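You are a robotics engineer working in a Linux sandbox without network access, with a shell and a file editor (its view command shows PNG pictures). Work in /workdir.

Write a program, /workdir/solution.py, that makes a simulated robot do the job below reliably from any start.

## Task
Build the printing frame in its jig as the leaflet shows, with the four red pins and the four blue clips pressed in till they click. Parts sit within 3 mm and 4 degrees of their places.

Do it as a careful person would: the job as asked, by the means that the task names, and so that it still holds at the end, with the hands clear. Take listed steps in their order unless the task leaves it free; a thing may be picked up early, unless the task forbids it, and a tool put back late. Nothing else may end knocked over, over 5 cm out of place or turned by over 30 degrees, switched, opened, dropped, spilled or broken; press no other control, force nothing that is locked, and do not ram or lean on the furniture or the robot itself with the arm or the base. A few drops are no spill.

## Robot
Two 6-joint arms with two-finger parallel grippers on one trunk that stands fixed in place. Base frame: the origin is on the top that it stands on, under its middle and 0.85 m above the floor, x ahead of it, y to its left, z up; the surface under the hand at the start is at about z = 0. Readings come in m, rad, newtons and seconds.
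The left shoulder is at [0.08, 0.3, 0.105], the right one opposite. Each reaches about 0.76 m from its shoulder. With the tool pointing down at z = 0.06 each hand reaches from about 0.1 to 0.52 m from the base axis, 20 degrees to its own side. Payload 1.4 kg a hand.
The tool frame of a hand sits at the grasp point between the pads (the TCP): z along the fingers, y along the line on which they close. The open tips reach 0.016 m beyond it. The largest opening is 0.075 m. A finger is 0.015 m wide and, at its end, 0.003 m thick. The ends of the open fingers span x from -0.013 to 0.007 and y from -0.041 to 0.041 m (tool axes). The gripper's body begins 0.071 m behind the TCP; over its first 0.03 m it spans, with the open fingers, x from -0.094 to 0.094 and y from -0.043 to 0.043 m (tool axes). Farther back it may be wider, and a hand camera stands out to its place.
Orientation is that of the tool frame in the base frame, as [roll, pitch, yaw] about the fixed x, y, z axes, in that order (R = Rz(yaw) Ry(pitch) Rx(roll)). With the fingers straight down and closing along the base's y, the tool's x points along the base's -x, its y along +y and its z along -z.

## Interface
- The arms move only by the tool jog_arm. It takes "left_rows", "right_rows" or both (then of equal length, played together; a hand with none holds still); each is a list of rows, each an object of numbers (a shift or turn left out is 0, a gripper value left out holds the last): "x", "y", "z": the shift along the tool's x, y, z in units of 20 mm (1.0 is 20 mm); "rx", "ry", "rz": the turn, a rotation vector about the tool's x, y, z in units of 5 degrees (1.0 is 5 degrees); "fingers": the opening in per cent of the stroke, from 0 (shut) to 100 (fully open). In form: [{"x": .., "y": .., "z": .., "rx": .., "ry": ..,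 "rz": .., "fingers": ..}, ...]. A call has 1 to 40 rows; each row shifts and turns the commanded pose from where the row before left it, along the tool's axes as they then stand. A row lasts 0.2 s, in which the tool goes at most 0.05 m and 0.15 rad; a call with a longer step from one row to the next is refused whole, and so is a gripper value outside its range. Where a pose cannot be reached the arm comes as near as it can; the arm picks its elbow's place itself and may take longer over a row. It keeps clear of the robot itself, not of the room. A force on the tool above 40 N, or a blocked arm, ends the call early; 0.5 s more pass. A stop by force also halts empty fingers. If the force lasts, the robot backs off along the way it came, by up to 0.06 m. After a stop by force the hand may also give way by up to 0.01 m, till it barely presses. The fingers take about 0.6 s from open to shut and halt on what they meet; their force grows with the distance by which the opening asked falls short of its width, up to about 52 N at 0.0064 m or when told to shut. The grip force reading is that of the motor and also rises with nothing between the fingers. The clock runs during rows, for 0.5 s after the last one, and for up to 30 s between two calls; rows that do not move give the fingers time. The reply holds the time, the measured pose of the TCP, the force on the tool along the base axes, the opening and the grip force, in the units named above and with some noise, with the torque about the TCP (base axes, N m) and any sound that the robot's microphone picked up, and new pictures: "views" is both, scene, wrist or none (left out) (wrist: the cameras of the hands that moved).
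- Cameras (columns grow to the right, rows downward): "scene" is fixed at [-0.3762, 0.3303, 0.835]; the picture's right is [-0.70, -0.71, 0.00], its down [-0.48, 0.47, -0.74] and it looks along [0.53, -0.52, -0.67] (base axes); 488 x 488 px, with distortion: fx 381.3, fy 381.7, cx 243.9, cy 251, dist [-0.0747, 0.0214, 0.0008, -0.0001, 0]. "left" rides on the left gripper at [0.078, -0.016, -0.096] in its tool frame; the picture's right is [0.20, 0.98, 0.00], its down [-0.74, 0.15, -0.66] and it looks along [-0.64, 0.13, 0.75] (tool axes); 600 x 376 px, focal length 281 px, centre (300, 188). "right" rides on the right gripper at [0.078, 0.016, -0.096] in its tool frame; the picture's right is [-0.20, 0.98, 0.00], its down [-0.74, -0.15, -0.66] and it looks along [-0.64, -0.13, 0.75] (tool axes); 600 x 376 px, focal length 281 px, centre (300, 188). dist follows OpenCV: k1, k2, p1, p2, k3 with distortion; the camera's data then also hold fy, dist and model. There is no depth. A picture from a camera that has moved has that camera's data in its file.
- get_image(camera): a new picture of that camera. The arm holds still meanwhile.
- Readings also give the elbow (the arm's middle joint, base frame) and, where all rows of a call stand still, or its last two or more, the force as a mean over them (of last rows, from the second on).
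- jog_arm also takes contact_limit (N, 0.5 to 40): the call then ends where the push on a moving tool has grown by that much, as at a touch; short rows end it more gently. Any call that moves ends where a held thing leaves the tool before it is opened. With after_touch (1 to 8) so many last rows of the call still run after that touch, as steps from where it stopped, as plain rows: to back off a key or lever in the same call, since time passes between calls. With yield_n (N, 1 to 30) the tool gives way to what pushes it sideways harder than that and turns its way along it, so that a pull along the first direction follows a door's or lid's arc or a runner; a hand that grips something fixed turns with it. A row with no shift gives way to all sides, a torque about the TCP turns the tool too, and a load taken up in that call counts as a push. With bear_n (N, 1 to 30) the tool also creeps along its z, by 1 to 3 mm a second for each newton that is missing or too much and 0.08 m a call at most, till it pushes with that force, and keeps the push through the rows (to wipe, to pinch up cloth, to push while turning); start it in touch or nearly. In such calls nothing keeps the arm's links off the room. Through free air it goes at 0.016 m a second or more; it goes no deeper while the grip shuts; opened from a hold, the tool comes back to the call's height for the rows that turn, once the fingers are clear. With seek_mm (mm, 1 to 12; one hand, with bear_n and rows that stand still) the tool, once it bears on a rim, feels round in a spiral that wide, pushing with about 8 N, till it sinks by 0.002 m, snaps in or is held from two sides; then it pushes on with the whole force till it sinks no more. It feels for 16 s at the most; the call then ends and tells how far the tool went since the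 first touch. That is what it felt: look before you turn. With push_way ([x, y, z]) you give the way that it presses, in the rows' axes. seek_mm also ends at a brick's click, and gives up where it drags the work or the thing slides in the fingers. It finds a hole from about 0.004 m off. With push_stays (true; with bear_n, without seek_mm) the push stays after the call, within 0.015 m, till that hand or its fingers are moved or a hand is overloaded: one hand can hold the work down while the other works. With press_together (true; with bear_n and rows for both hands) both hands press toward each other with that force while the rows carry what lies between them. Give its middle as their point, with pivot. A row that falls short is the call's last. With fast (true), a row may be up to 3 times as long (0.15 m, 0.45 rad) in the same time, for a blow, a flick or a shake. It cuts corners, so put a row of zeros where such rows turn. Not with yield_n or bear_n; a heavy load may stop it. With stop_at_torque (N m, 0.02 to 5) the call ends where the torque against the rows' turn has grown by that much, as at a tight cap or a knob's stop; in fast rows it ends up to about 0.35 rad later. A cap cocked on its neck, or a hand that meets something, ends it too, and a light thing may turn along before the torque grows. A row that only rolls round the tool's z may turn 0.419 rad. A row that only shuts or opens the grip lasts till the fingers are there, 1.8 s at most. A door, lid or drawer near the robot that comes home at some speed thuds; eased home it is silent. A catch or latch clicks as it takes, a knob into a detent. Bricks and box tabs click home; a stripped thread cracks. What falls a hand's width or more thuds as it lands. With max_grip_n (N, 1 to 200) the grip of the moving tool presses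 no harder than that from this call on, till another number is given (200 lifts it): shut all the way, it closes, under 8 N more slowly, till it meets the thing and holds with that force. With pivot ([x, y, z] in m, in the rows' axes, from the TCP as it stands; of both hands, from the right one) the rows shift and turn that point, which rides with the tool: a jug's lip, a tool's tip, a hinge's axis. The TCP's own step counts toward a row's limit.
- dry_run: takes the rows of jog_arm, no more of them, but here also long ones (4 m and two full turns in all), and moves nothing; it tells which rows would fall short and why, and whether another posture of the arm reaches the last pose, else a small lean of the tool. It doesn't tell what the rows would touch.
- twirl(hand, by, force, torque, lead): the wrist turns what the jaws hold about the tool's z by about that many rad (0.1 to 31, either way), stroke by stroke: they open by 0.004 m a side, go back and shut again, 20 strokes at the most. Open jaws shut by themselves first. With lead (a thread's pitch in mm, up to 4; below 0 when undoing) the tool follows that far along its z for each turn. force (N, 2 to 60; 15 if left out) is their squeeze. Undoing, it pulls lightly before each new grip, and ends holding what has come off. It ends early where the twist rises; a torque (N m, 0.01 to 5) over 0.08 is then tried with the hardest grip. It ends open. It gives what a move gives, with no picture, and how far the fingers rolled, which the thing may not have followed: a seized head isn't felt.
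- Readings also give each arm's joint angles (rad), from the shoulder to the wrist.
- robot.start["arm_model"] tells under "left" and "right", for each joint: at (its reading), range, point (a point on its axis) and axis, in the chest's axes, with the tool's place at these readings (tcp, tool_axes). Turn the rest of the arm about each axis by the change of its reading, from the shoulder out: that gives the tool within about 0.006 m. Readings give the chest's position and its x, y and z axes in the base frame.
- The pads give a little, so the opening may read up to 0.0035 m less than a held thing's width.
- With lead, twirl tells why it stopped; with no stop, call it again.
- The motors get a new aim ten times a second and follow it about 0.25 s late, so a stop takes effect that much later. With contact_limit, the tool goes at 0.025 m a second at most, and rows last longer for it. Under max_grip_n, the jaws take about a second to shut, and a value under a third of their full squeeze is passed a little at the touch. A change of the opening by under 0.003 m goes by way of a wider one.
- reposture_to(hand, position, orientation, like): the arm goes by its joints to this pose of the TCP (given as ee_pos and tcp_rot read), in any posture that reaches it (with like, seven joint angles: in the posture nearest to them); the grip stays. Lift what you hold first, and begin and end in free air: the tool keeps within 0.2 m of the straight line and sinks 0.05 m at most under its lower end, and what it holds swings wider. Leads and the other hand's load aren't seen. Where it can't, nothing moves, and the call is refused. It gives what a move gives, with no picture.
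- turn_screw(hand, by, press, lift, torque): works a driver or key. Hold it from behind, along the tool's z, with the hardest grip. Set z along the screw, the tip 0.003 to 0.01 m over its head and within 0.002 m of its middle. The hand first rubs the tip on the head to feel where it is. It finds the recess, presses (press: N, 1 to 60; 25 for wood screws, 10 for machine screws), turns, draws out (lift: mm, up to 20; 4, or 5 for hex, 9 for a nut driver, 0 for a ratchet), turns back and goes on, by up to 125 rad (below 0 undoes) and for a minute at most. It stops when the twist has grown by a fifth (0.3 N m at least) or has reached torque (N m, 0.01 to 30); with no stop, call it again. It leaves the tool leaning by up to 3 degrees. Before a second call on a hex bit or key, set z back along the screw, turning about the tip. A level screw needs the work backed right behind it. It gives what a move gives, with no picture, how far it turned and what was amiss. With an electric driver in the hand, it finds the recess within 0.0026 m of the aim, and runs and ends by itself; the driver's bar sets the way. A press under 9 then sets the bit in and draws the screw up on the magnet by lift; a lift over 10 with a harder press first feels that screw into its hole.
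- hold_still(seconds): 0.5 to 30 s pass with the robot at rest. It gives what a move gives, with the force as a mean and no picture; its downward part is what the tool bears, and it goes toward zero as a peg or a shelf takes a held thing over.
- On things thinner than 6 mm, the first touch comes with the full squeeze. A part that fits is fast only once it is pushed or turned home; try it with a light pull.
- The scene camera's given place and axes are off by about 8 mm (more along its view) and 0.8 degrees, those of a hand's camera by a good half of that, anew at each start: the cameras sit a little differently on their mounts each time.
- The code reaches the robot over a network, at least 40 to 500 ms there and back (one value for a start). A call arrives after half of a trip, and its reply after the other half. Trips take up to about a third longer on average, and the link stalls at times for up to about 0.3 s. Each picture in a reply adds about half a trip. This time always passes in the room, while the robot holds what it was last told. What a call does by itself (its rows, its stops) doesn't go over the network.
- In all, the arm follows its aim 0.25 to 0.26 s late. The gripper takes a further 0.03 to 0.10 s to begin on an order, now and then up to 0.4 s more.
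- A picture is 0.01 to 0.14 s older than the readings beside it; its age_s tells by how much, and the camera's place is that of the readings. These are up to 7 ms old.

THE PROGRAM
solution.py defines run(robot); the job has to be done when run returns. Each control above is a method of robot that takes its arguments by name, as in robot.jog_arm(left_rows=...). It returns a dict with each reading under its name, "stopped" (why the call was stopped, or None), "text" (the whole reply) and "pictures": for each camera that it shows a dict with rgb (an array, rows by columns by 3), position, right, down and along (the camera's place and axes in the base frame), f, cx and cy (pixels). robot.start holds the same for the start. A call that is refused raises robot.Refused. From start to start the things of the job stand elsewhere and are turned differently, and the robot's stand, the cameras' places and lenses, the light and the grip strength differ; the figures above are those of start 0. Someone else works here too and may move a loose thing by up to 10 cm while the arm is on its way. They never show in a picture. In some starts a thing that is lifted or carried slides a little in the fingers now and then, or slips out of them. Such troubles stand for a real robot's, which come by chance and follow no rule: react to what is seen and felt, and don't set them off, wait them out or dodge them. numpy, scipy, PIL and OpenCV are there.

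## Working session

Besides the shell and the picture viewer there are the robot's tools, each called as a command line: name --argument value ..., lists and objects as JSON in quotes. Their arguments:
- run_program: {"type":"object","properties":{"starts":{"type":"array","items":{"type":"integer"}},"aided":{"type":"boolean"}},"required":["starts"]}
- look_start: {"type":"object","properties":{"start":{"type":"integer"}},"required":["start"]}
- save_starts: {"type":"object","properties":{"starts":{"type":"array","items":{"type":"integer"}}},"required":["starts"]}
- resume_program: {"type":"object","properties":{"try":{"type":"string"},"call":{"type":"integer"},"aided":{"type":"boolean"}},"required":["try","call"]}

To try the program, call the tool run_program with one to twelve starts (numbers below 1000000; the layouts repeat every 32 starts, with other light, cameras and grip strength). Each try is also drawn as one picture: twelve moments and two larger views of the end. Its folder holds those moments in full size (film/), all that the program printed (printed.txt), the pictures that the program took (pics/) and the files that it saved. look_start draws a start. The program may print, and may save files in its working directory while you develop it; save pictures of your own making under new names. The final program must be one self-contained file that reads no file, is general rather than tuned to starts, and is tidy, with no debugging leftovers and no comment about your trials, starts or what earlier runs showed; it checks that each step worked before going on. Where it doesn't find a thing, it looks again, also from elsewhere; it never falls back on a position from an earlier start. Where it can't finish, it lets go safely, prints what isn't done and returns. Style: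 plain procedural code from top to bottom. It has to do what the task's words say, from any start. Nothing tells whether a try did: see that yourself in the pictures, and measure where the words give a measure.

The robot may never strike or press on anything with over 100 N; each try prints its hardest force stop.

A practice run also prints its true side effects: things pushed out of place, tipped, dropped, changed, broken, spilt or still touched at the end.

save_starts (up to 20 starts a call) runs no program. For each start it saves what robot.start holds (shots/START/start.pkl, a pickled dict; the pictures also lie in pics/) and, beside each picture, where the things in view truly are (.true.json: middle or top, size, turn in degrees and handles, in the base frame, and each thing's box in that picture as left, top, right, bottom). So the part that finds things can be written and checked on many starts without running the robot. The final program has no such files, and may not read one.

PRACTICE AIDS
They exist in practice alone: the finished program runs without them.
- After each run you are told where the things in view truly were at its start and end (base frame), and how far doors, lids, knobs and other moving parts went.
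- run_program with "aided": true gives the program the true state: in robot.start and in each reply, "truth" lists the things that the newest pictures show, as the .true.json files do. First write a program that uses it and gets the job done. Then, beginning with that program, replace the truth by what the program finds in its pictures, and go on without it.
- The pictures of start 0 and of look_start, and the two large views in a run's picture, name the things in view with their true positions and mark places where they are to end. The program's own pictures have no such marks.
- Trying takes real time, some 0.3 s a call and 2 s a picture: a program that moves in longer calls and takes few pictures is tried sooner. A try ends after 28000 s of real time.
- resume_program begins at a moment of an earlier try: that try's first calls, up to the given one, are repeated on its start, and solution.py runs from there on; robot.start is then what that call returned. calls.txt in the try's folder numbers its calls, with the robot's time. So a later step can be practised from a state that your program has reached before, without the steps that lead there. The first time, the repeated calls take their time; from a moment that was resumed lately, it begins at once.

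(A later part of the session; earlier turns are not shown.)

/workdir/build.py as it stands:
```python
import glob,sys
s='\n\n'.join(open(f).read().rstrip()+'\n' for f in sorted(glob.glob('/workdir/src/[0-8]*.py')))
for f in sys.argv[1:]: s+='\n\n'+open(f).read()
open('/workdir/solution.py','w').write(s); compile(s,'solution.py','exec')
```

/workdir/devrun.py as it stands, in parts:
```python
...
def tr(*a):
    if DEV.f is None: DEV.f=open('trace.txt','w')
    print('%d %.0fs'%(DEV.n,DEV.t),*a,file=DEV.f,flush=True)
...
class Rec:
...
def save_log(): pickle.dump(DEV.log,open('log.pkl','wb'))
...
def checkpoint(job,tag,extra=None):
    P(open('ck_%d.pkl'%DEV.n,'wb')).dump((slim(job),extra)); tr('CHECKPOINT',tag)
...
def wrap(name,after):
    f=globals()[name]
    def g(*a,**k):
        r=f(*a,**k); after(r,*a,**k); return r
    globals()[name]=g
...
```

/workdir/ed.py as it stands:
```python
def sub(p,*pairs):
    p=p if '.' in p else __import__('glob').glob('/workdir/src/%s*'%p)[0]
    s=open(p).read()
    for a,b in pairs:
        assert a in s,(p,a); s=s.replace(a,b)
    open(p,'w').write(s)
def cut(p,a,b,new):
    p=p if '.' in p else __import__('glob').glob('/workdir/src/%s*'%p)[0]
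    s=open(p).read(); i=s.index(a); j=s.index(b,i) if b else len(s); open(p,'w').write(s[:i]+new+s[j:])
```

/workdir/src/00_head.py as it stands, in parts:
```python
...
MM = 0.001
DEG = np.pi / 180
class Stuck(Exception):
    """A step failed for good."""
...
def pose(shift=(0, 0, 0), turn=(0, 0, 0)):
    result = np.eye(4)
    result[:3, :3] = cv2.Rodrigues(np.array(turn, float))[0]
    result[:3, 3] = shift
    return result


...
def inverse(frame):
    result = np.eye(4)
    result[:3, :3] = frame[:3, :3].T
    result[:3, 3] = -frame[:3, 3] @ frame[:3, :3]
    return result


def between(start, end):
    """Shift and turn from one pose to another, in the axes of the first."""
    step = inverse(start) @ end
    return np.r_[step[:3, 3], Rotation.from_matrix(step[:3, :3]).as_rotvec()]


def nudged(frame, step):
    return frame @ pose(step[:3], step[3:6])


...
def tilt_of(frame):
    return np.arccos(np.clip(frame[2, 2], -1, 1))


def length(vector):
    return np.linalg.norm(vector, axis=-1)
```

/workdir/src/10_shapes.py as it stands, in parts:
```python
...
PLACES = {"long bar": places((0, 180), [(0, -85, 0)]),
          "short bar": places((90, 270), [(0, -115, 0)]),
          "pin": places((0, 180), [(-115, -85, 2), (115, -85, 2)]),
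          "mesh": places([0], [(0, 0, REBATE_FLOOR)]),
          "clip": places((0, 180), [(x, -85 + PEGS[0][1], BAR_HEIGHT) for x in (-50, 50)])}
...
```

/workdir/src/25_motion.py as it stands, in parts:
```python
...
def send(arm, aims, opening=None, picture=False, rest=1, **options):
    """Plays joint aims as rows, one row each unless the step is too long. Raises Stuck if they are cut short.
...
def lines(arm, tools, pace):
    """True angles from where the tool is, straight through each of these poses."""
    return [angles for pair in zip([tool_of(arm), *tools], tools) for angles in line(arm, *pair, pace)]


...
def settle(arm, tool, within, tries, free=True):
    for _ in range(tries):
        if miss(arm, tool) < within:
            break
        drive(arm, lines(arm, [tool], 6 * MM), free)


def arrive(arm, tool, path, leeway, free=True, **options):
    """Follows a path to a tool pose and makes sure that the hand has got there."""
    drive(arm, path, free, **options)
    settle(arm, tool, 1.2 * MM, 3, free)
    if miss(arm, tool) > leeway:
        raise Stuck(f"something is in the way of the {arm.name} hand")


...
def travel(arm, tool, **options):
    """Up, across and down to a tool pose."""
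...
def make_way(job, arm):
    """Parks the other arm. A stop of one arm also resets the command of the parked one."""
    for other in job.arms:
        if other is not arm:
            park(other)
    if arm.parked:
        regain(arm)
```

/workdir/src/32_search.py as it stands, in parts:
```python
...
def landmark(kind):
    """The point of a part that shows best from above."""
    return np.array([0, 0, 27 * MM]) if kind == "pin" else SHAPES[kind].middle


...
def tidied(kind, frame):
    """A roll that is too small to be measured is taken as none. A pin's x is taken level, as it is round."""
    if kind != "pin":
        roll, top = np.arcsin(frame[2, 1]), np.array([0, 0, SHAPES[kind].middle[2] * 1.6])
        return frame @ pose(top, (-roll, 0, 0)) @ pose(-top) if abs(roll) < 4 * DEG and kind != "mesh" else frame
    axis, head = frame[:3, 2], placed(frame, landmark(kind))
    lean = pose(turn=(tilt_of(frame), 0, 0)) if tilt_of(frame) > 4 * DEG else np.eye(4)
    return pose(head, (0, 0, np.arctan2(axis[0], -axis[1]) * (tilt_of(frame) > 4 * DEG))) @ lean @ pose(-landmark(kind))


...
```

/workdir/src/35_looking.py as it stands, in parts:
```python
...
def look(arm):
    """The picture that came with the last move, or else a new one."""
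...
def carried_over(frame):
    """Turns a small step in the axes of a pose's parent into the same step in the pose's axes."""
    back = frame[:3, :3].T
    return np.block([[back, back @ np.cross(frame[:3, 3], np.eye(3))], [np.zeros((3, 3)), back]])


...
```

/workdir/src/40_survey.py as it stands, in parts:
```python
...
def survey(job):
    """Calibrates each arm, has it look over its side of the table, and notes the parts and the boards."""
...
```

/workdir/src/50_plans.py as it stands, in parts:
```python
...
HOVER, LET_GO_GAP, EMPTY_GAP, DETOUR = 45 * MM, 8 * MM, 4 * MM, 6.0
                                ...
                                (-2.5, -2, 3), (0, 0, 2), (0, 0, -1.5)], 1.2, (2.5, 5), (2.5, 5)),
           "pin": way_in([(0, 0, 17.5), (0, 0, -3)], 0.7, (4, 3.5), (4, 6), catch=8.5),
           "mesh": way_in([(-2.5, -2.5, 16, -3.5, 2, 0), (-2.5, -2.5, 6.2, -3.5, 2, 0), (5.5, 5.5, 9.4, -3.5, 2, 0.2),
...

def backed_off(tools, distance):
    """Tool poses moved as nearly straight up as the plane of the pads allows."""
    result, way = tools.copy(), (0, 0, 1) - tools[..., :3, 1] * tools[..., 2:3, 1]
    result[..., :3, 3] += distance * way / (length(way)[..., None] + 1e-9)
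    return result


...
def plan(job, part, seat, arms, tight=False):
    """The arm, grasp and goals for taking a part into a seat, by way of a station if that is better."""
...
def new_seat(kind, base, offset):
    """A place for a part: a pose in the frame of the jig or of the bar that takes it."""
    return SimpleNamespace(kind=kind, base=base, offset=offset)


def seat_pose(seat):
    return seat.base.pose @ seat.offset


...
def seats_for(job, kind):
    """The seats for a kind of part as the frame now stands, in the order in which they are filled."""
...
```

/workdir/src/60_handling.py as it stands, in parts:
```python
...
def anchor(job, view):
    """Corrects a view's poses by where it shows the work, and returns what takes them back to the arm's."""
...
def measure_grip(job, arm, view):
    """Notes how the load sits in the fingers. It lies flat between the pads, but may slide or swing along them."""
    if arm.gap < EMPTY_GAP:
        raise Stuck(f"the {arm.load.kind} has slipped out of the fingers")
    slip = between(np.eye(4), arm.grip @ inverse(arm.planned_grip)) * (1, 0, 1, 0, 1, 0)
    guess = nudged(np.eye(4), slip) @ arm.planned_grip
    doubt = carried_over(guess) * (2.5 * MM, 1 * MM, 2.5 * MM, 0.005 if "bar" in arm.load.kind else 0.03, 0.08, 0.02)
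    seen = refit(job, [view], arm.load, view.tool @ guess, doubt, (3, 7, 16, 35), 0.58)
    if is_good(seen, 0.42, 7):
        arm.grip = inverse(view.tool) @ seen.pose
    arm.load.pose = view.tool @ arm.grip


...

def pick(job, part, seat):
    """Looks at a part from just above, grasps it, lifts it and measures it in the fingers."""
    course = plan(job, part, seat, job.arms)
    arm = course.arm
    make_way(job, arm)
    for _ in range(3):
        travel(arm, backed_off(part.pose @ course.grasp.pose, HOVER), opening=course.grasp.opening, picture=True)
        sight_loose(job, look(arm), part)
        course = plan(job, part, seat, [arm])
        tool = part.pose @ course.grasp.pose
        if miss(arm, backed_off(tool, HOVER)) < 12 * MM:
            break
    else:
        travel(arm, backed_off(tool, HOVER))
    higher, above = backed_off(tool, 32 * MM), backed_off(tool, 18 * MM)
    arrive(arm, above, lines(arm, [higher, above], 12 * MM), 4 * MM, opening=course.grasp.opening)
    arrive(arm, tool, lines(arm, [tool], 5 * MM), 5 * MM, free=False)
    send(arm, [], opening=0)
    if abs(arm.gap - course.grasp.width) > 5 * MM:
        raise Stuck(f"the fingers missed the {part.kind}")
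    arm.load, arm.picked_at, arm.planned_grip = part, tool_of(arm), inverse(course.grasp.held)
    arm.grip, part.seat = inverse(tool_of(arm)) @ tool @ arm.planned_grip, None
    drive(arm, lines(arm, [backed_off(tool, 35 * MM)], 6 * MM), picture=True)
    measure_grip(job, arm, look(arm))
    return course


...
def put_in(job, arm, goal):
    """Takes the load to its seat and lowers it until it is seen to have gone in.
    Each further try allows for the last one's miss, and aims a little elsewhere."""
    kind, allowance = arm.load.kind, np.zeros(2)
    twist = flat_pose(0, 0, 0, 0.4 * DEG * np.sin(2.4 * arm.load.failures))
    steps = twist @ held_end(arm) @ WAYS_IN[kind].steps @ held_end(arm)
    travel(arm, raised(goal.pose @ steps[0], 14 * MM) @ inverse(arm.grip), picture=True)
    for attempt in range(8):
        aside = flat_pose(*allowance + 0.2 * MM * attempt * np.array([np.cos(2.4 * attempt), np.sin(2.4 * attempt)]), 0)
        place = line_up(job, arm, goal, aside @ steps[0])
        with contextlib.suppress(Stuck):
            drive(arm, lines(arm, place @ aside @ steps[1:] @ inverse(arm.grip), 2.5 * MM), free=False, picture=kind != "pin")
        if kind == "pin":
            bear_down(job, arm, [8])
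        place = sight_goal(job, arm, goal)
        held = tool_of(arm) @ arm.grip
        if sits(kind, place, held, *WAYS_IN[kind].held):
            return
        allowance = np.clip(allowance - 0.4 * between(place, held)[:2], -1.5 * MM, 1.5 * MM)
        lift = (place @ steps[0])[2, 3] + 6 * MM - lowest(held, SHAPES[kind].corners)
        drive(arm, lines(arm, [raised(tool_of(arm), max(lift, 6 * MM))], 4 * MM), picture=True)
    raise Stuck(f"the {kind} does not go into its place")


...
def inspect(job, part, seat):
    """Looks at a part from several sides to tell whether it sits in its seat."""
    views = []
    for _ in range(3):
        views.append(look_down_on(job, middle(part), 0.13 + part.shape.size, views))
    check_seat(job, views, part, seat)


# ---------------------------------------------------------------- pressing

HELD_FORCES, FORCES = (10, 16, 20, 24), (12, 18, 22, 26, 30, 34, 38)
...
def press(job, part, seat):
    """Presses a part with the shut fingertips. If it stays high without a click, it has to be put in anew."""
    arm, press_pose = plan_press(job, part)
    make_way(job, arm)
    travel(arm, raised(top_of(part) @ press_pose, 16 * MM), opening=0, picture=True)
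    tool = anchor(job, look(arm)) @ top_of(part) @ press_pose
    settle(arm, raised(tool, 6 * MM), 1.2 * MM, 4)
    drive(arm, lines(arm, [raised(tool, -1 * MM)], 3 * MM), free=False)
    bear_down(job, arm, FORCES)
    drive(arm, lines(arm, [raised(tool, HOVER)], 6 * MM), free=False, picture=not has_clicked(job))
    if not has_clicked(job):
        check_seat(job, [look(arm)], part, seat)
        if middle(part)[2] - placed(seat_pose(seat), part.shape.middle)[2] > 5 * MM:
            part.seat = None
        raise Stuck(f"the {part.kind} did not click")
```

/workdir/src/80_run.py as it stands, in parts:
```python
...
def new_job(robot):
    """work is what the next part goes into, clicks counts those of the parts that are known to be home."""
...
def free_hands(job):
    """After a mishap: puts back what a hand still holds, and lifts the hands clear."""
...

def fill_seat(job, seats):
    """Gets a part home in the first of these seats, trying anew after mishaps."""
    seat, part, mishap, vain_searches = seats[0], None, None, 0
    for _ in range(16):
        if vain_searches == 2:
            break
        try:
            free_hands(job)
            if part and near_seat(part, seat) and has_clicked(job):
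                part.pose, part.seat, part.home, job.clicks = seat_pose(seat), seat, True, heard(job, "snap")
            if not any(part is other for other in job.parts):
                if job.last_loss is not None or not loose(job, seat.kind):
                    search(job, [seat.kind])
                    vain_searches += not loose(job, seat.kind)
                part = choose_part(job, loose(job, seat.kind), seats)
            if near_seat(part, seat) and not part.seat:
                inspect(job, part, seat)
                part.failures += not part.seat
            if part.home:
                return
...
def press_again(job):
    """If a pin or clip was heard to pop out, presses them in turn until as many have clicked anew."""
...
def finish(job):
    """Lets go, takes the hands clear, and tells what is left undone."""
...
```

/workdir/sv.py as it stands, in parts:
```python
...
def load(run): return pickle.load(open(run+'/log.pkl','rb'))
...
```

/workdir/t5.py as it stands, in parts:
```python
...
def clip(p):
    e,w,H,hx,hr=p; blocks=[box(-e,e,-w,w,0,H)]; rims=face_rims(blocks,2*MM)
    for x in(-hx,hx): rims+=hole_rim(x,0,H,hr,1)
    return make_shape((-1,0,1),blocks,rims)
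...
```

```bash
cd /workdir; ls runs | tail -32 | tr '\n' ' '; echo; grep -h "sits pin False" runs/02[5-9]*/trace.txt | wc -l; grep -h "sits pin True" runs/02[5-9]*/trace.txt | wc -l; grep "sits pin False" runs/02[5-9]*/trace.txt | sed 's/runs.//; s/.trace.txt//' | cut -c1-90 | head -90
```

```text
025_start23 025_start3 025_start5 025_start6 025_start8 026_start0 026_start1 026_start2 027_start66 027_start67 027_start71 027_start81 027_start82 027_start84 027_start87 027_start90 028_start113 028_start114 028_start116 028_start119 028_start69 028_start83 028_start98 028_start99 029_start131 029_start148 029_start73 029_start74 029_start75 029_start76 029_start78 029_start79 
107
214
025_start17:286 887s sits pin False 0.1 0.9 17.8 | -0.0 0.1 0.1
025_start18:288 1008s sits pin False -1.4 -5.4 1.9 | -2.3 -0.4 0.3
025_start18:293 1017s sits pin False -6.4 -9.0 11.1 | -2.8 1.7 -0.2
025_start18:304 1034s sits pin False -0.9 -5.0 1.8 | -1.9 0.4 0.1
025_start18:315 1052s sits pin False -3.8 -9.1 10.8 | -3.1 1.7 0.5
025_start18:326 1069s sits pin False -0.5 -6.1 4.7 | -2.5 0.2 0.1
025_start18:336 1084s sits pin False 0.1 -7.2 4.4 | -2.4 0.5 -0.1
025_start18:341 1094s sits pin False -0.6 -6.7 6.7 | -2.2 0.6 0.6
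025_start18:344 1101s sits pin False -0.5 -7.5 4.6 | -2.2 0.9 0.1
025_start18:378 1200s sits pin False -0.8 -5.0 13.2 | -0.9 -0.4 -1.1
025_start18:389 1218s sits pin False 2.0 1.3 13.2 | -1.6 -0.8 0.8
025_start18:394 1227s sits pin False -0.1 -1.0 13.1 | -1.1 -1.0 0.5
025_start18:398 1236s sits pin False 1.5 -0.8 13.3 | -1.3 -0.9 1.0
025_start18:402 1243s sits pin False 0.9 0.8 13.2 | -0.8 -1.0 0.3
025_start18:407 1253s sits pin False 1.9 -3.3 12.9 | -1.8 -1.0 0.6
025_start18:410 1260s sits pin False -0.3 2.9 13.2 | -1.2 -1.0 0.5
025_start18:419 1275s sits pin False -1.8 -0.5 13.3 | -0.8 -0.5 0.4
025_start18:446 1336s sits pin False 0.1 -3.0 13.0 | -2.3 -0.6 0.8
025_start18:452 1346s sits pin False 2.7 -4.3 1.9 | -3.2 -0.8 0.5
025_start18:455 1354s sits pin False 4.2 -6.1 0.3 | -6.8 -1.5 0.9
025_start18:492 1451s sits pin False -0.9 2.2 11.4 | 1.1 -0.7 0.6
025_start18:503 1470s sits pin False -1.6 -0.3 11.3 | 0.7 0.8 0.4
025_start18:507 1479s sits pin False -0.1 0.1 11.4 | 1.4 -0.2 0.5
025_start18:510 1488s sits pin False 0.4 1.5 11.0 | 1.1 -0.5 0.2
025_start18:517 1501s sits pin False -2.6 0.5 11.5 | 1.3 -0.1 0.2
025_start18:522 1512s sits pin False 1.0 -1.0 11.7 | 0.8 -0.2 0.4
025_start18:532 1529s sits pin False 2.3 -2.1 11.8 | 0.3 1.1 0.4
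025_start3:169 668s sits pin False -2.5 -2.8 13.4 | -3.1 2.5 0.4
025_start5:260 833s sits pin False -0.1 -0.7 6.3 | -0.1 0.3 0.2
025_start6:193 672s sits pin False -0.9 -0.5 10.5 | 0.3 0.3 0.2
025_start6:201 684s sits pin False -1.7 0.5 10.7 | -0.4 0.5 -0.1
027_start67:293 1175s sits pin False -0.5 -1.8 1.2 | 12.5 1.2 -100.3
027_start67:296 1188s sits pin False 0.1 -1.7 1.6 | 14.0 1.0 -100.2
027_start67:317 1234s sits pin False 0.2 4.6 6.3 | 6.9 -0.1 0.3
027_start67:331 1262s sits pin False 0.9 4.3 6.8 | 9.1 0.5 0.6
027_start67:340 1285s sits pin False 0.2 5.0 8.2 | 9.0 -3.7 0.8
027_start67:351 1306s sits pin False 0.5 3.5 8.4 | 5.7 -4.2 1.2
027_start67:363 1330s sits pin False 1.7 3.1 9.0 | 7.1 -1.5 0.4
027_start67:370 1344s sits pin False 0.6 3.5 9.4 | 5.0 -1.0 0.1
027_start67:380 1363s sits pin False 0.0 4.4 7.0 | 8.4 -0.4 -0.1
027_start67:394 1393s sits pin False 0.2 4.0 9.6 | 11.8 -0.7 1.0
027_start84:196 722s sits pin False 0.1 -2.3 12.4 | -2.4 0.3 1.5
027_start84:199 729s sits pin False 0.1 0.3 9.3 | -0.9 -0.7 0.4
027_start84:205 740s sits pin False 2.2 -6.4 12.6 | -2.9 -0.2 0.6
027_start84:209 748s sits pin False 0.0 0.4 7.4 | -0.2 -0.1 -0.2
027_start84:214 757s sits pin False 0.6 -0.8 9.8 | -1.8 -1.1 0.6
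027_start84:224 773s sits pin False 0.3 -0.0 8.9 | -0.7 0.3 0.9
027_start84:229 783s sits pin False 0.3 -0.0 8.4 | -0.6 0.2 0.7
027_start84:234 792s sits pin False -1.8 -1.7 11.8 | -2.8 0.9 1.5
027_start87:137 626s sits pin False -4.3 1.9 2.3 | 3.7 5.0 0.2
027_start87:148 650s sits pin False -0.5 -2.0 8.5 | -0.6 0.3 -0.4
027_start87:156 667s sits pin False -0.4 -1.3 8.1 | -0.3 0.3 0.3
028_start113:145 570s sits pin False 3.4 -4.2 12.2 | -3.5 -0.6 0.8
028_start116:149 590s sits pin False -2.1 0.6 10.4 | 0.6 -0.5 0.0
028_start98:238 775s sits pin False -3.9 -0.7 13.1 | 0.4 1.0 -0.1
028_start99:189 750s sits pin False 0.9 -6.4 12.3 | -3.7 -1.8 -1.2
028_start99:202 774s sits pin False -4.5 1.2 -0.0 | -0.5 -1.3 179.3
028_start99:207 790s sits pin False -3.6 1.6 0.4 | -2.6 -2.4 179.3
028_start99:320 1072s sits pin False -0.5 1.7 4.6 | 0.9 -0.3 -0.7
028_start99:334 1095s sits pin False -0.3 1.6 4.9 | 1.0 0.1 -0.2
029_start131:375 1378s sits pin False -0.4 1.3 5.8 | 0.8 -0.1 -0.9
029_start131:389 1396s sits pin False -0.2 1.6 5.9 | 0.9 0.3 -0.4
029_start131:395 1404s sits pin False 0.2 -4.2 13.1 | -3.0 1.0 1.1
029_start148:184 759s sits pin False 0.1 0.9 5.0 | 0.3 -0.3 0.3
029_start148:190 770s sits pin False 0.1 1.2 5.7 | 0.0 -0.3 0.6
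029_start148:198 784s sits pin False 0.2 -6.0 11.4 | -4.5 0.1 1.7
029_start148:206 798s sits pin False 0.2 1.5 4.1 | 0.6 0.6 0.3
029_start148:215 813s sits pin False 0.6 1.4 7.8 | -0.6 0.6 1.2
029_start148:223 826s sits pin False -0.4 1.3 4.9 | 0.5 0.3 0.4
029_start148:232 842s sits pin False 0.6 1.5 5.7 | 0.1 0.0 0.9
029_start148:246 863s sits pin False -0.5 -2.6 12.2 | -3.8 0.4 2.5
029_start148:271 945s sits pin False -1.5 -4.1 11.3 | -1.4 0.3 1.7
029_start148:282 965s sits pin False 0.0 0.8 11.0 | -1.3 0.1 1.4
029_start148:291 982s sits pin False -1.4 -1.4 11.1 | -1.3 1.3 1.5
029_start148:298 996s sits pin False 1.0 -1.2 10.3 | -2.3 0.1 1.6
029_start148:334 1074s sits pin False 1.5 -12.1 1.5 | -1.1 -1.5 153.9
029_start148:337 1087s sits pin False 1.0 -12.7 0.9 | -0.7 0.3 153.7
029_start148:355 1124s sits pin False 1.2 -13.2 1.5 | 1.0 -0.1 -146.1
029_start148:358 1138s sits pin False 0.8 -13.5 0.9 | 0.6 -0.4 -146.2
029_start148:370 1164s sits pin False -0.9 0.2 13.1 | -0.2 0.3 -0.4
029_start148:377 1177s sits pin False -1.4 -0.1 12.9 | 0.2 -0.3 0.0
029_start148:384 1190s sits pin False -0.0 -0.6 12.7 | -0.0 0.0 -0.6
029_start148:393 1206s sits pin False 0.2 -0.3 12.9 | -0.3 0.3 -0.2
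029_start148:403 1224s sits pin False -0.5 0.4 12.9 | 0.1 0.1 -0.9
029_start148:410 1238s sits pin False 1.6 -1.5 13.0 | -0.3 -0.0 -0.2
029_start148:418 1253s sits pin False -0.8 1.2 12.9 | 0.1 -0.4 -0.8
029_start148:432 1276s sits pin False -0.5 -1.6 12.8 | -0.2 0.1 -0.4
029_start148:441 1302s sits pin False 0.5 -14.3 1.5 | -0.8 -1.3 -179.6
029_start148:454 1329s sits pin False -0.4 -0.8 14.4 | -0.3 -0.5 -0.1
029_start148:461 1342s sits pin False -1.5 -0.8 14.3 | 0.1 0.5 0.1
```

```bash
cd /workdir; rm -rf src_bak5; cp -r src src_bak5; cat > e2.py <<'EOF'
from ed import *
sub('60',
('''    """Notes how the load sits in the fingers. It lies flat between the pads, but may slide or swing along them."""
    if arm.gap < EMPTY_GAP:
        raise Stuck(f"the {arm.load.kind} has slipped out of the fingers")
    slip = between(np.eye(4), arm.grip @ inverse(arm.planned_grip)) * (1, 0, 1, 0, 1, 0)
    guess = nudged(np.eye(4), slip) @ arm.planned_grip
    doubt = carried_over(guess) * (2.5 * MM, 1 * MM, 2.5 * MM, 0.005 if "bar" in arm.load.kind else 0.03, 0.08, 0.02)
''','''    """Notes how the load sits in the fingers. It lies flat between the pads, but may slide or swing along them.
    A pin's swing is hard to see from its end, so it is reckoned from the planned one each time."""
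    kind = arm.load.kind
    if arm.gap < EMPTY_GAP:
        raise Stuck(f"the {kind} has slipped out of the fingers")
    slip = between(np.eye(4), arm.grip @ inverse(arm.planned_grip)) * (1, 0, 1, 0, kind != "pin", 0)
    guess = nudged(np.eye(4), slip) @ arm.planned_grip
    turns = 0.005 if "bar" in kind else 0.03, 0.04 if kind == "pin" else 0.08, 0.02
    doubt = carried_over(guess) * (2.5 * MM, 1 * MM, 2.5 * MM, *turns)
'''),
('''def pick(job, part, seat):
''','''def close_on(arm, part, tool, grasp):
    """Comes down on a part from just above, and shuts the fingers on it."""
    higher, above = backed_off(tool, 32 * MM), backed_off(tool, 18 * MM)
    arrive(arm, above, lines(arm, [higher, above], 12 * MM), 4 * MM, opening=grasp.opening)
    arrive(arm, tool, lines(arm, [tool], 5 * MM), 5 * MM, free=False)
    send(arm, [], opening=0)
    if abs(arm.gap - grasp.width) > 5 * MM:
        raise Stuck(f"the fingers missed the {part.kind}")


def pick(job, part, seat):
'''),
('''    higher, above = backed_off(tool, 32 * MM), backed_off(tool, 18 * MM)
    arrive(arm, above, lines(arm, [higher, above], 12 * MM), 4 * MM, opening=course.grasp.opening)
    arrive(arm, tool, lines(arm, [tool], 5 * MM), 5 * MM, free=False)
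    send(arm, [], opening=0)
    if abs(arm.gap - course.grasp.width) > 5 * MM:
        raise Stuck(f"the fingers missed the {part.kind}")
''','''    close_on(arm, part, tool, course.grasp)
'''),
('''        allowance = np.clip(allowance''','''        if kind == "pin":
            arm.planned_grip = pose(turn=(0, PIN_SWINGS[attempt] * DEG, 0)) @ planned_grip
        allowance = np.clip(allowance'''),
('''    kind, allowance = arm.load.kind, np.zeros(2)
''','''    kind, allowance, planned_grip = arm.load.kind, np.zeros(2), arm.planned_grip
'''),
('''    for attempt in range(8):
        aside''','''    for attempt, swing in enumerate(PIN_SWINGS):
        if kind == "pin":
            arm.planned_grip = pose(turn=(0, swing * DEG, 0)) @ planned_grip
        aside'''),
('''        if kind == "pin":
            arm.planned_grip = pose(turn=(0, PIN_SWINGS[attempt] * DEG, 0)) @ planned_grip
''',''),
('''# ---------------------------------------------------------------- pressing
''','''def slide_back(job, bar, seat):
    """Takes hold of a bar and slides it to its seat without lifting it, as one end may be pinned."""
    course = plan(job, bar, seat, job.arms)
    arm, grasp = course.arm, course.grasp
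    make_way(job, arm)
    travel(arm, backed_off(bar.pose @ grasp.pose, HOVER), opening=grasp.opening, picture=True)
    drift = anchor(job, look(arm))
    close_on(arm, bar, drift @ bar.pose @ grasp.pose, grasp)
    settle(arm, drift @ seat_pose(seat) @ pose((0, 1 * MM, 0)) @ grasp.held, 1 * MM, 3, free=False)
    bar.pose = seat_pose(seat)


# ---------------------------------------------------------------- pressing
'''),
("If it stays high without a click, it has to be put in anew.","If it stays high without a click, its seat is in doubt."),
)
sub('50',
('0.7, (4, 3.5), (4, 6), catch=8.5)','0.7, (8, 7.5), (4.5, 7.5), catch=8.5)'),
('''

def backed_off''','''
# On each try at a hole, a pin is taken to have swung in the fingers by so many degrees.
PIN_SWINGS = 0, 0, 3, -3, 0, 5, -5, 0


def backed_off'''))
sub('32',
('''    """A roll that is too small to be measured is taken as none. A pin's x is taken level, as it is round."""''',
'''    """A roll that is too small to be measured is taken as none, and likewise a pin's tilt from standing or lying.
    A pin's x is taken level, as it is round."""'''),
('''    lean = pose(turn=(tilt_of(frame), 0, 0)) if tilt_of(frame) > 4 * DEG else np.eye(4)
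    return pose(head, (0, 0, np.arctan2(axis[0], -axis[1]) * (tilt_of(frame) > 4 * DEG))) @ lean @ pose(-landmark(kind))
''','''    tilt = next((rest for rest in (0, 90.5 * DEG) if abs(tilt_of(frame) - rest) < 4 * DEG), tilt_of(frame))
    return pose(head, (0, 0, np.arctan2(axis[0], -axis[1]) * (tilt > 0))) @ pose(turn=(tilt, 0, 0)) @ pose(-landmark(kind))
'''))
sub('80',
('''def fill_seat(job, seats):''','''def realign(job, bar):
    """Looks whether a short bar has been dragged off the long bars' holes, and if so slides it back."""
    seat = min(seats_for(job, bar.kind), key=lambda seat: length((seat_pose(seat) - bar.pose)[:3, 3]))
    for _ in range(2):
        with contextlib.suppress(Stuck):
            inspect(job, bar, seat)
            if bar.seat:
                return
            slide_back(job, bar, seat)
        free_hands(job)


def fill_seat(job, seats):'''),
('''            if not any(part is other for other in job.parts):
''','''            elif mishap and seat.kind == "pin":
                realign(job, seat.base)
            if not any(part is other for other in job.parts):
'''))
EOF
python3 e2.py; sed -n '/^def put_in/,/^def check_seat/p' src/60_handling.py; grep -h "plan pin" runs/02[7-9]*/trace.txt | awk '{print $9}' | sort -n | uniq -c | tr '\n' ';'
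```

```text
def put_in(job, arm, goal):
    """Takes the load to its seat and lowers it until it is seen to have gone in.
    Each further try allows for the last one's miss, and aims a little elsewhere."""
    kind, allowance, planned_grip = arm.load.kind, np.zeros(2), arm.planned_grip
    twist = flat_pose(0, 0, 0, 0.4 * DEG * np.sin(2.4 * arm.load.failures))
    steps = twist @ held_end(arm) @ WAYS_IN[kind].steps @ held_end(arm)
    travel(arm, raised(goal.pose @ steps[0], 14 * MM) @ inverse(arm.grip), picture=True)
    for attempt, swing in enumerate(PIN_SWINGS):
        if kind == "pin":
            arm.planned_grip = pose(turn=(0, swing * DEG, 0)) @ planned_grip
        aside = flat_pose(*allowance + 0.2 * MM * attempt * np.array([np.cos(2.4 * attempt), np.sin(2.4 * attempt)]), 0)
        place = line_up(job, arm, goal, aside @ steps[0])
        with contextlib.suppress(Stuck):
            drive(arm, lines(arm, place @ aside @ steps[1:] @ inverse(arm.grip), 2.5 * MM), free=False, picture=kind != "pin")
        if kind == "pin":
            bear_down(job, arm, [8])
        place = sight_goal(job, arm, goal)
        held = tool_of(arm) @ arm.grip
        if sits(kind, place, held, *WAYS_IN[kind].held):
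            return
        allowance = np.clip(allowance - 0.4 * between(place, held)[:2], -1.5 * MM, 1.5 * MM)
        lift = (place @ steps[0])[2, 3] + 6 * MM - lowest(held, SHAPES[kind].corners)
        drive(arm, lines(arm, [raised(tool_of(arm), max(lift, 6 * MM))], 4 * MM), picture=True)
    raise Stuck(f"the {kind} does not go into its place")


def check_seat(job, views, part, seat):
    170 0;      3 1;      2 2;      1 4;      3 5;      6 12;      1 14;      1 31;      1 42;      2 44;      1 49;      1 50;      2 51;      2 52;      1 62;      1 64;      1 71;      2 72;      1 73;      1 74;      1 77;      2 79;      1 81;      8 90;      7 91;      3 92;      3 94;      1 96;      1 97;      1 98;      2 99;      1 107;      2 108;      1 170;      2 175;     10 177;      4 178;      3 179;      1 180;
```

```bash
cd /workdir; cat > x8.py <<'EOF'
def drag(job,bar,pivot,ang,shift):
    old=bar.pose.copy(); s=np.sign(pivot)
    new=old@pose((0,-shift-MM,0))@pose((pivot,0,0),(0,0,s*ang))@pose((-pivot,0,0))
    try: slide_back(job,bar,new_seat(bar.kind,job.jig,inverse(job.jig.pose)@new))
    except Stuck: pass
    free_hands(job); bar.pose=old
    tr('DRAGGED',ang/DEG,shift)
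wrap('slide_back',lambda r,job,bar,seat: tr('SLID'))
def run(robot):
    robot=Rec(robot)
    rng=np.random.default_rng(int(robot.start['pictures']['right']['rgb'].sum())%1000)
    try:
        job=new_job(robot); survey(job); checkpoint(job,'survey')
        try:
            for kind in PLACES:
                seats=seats_for(job,kind)
                while seats:
                    fill_seat(job,seats)
                    if kind=='pin' and len(seats)==4 and rng.random()<0.6: drag(job,seats[0].base,seats[0].offset[0,3],rng.uniform(1.2,4)*DEG,0)
                    if kind=='pin' and len(seats)==3 and rng.random()<0.3: drag(job,seats[1].base,seats[1].offset[0,3],0,rng.uniform(3,7)*MM)
                    seats=seats[1:]; checkpoint(job,kind,seats)
            press_again(job)
        except (Stuck,robot.Refused) as e: print('GAVE UP',e)
        finish(job)
    finally: save_log()
EOF
python3 build.py devrun.py x8.py
```

```text
(no output)
```

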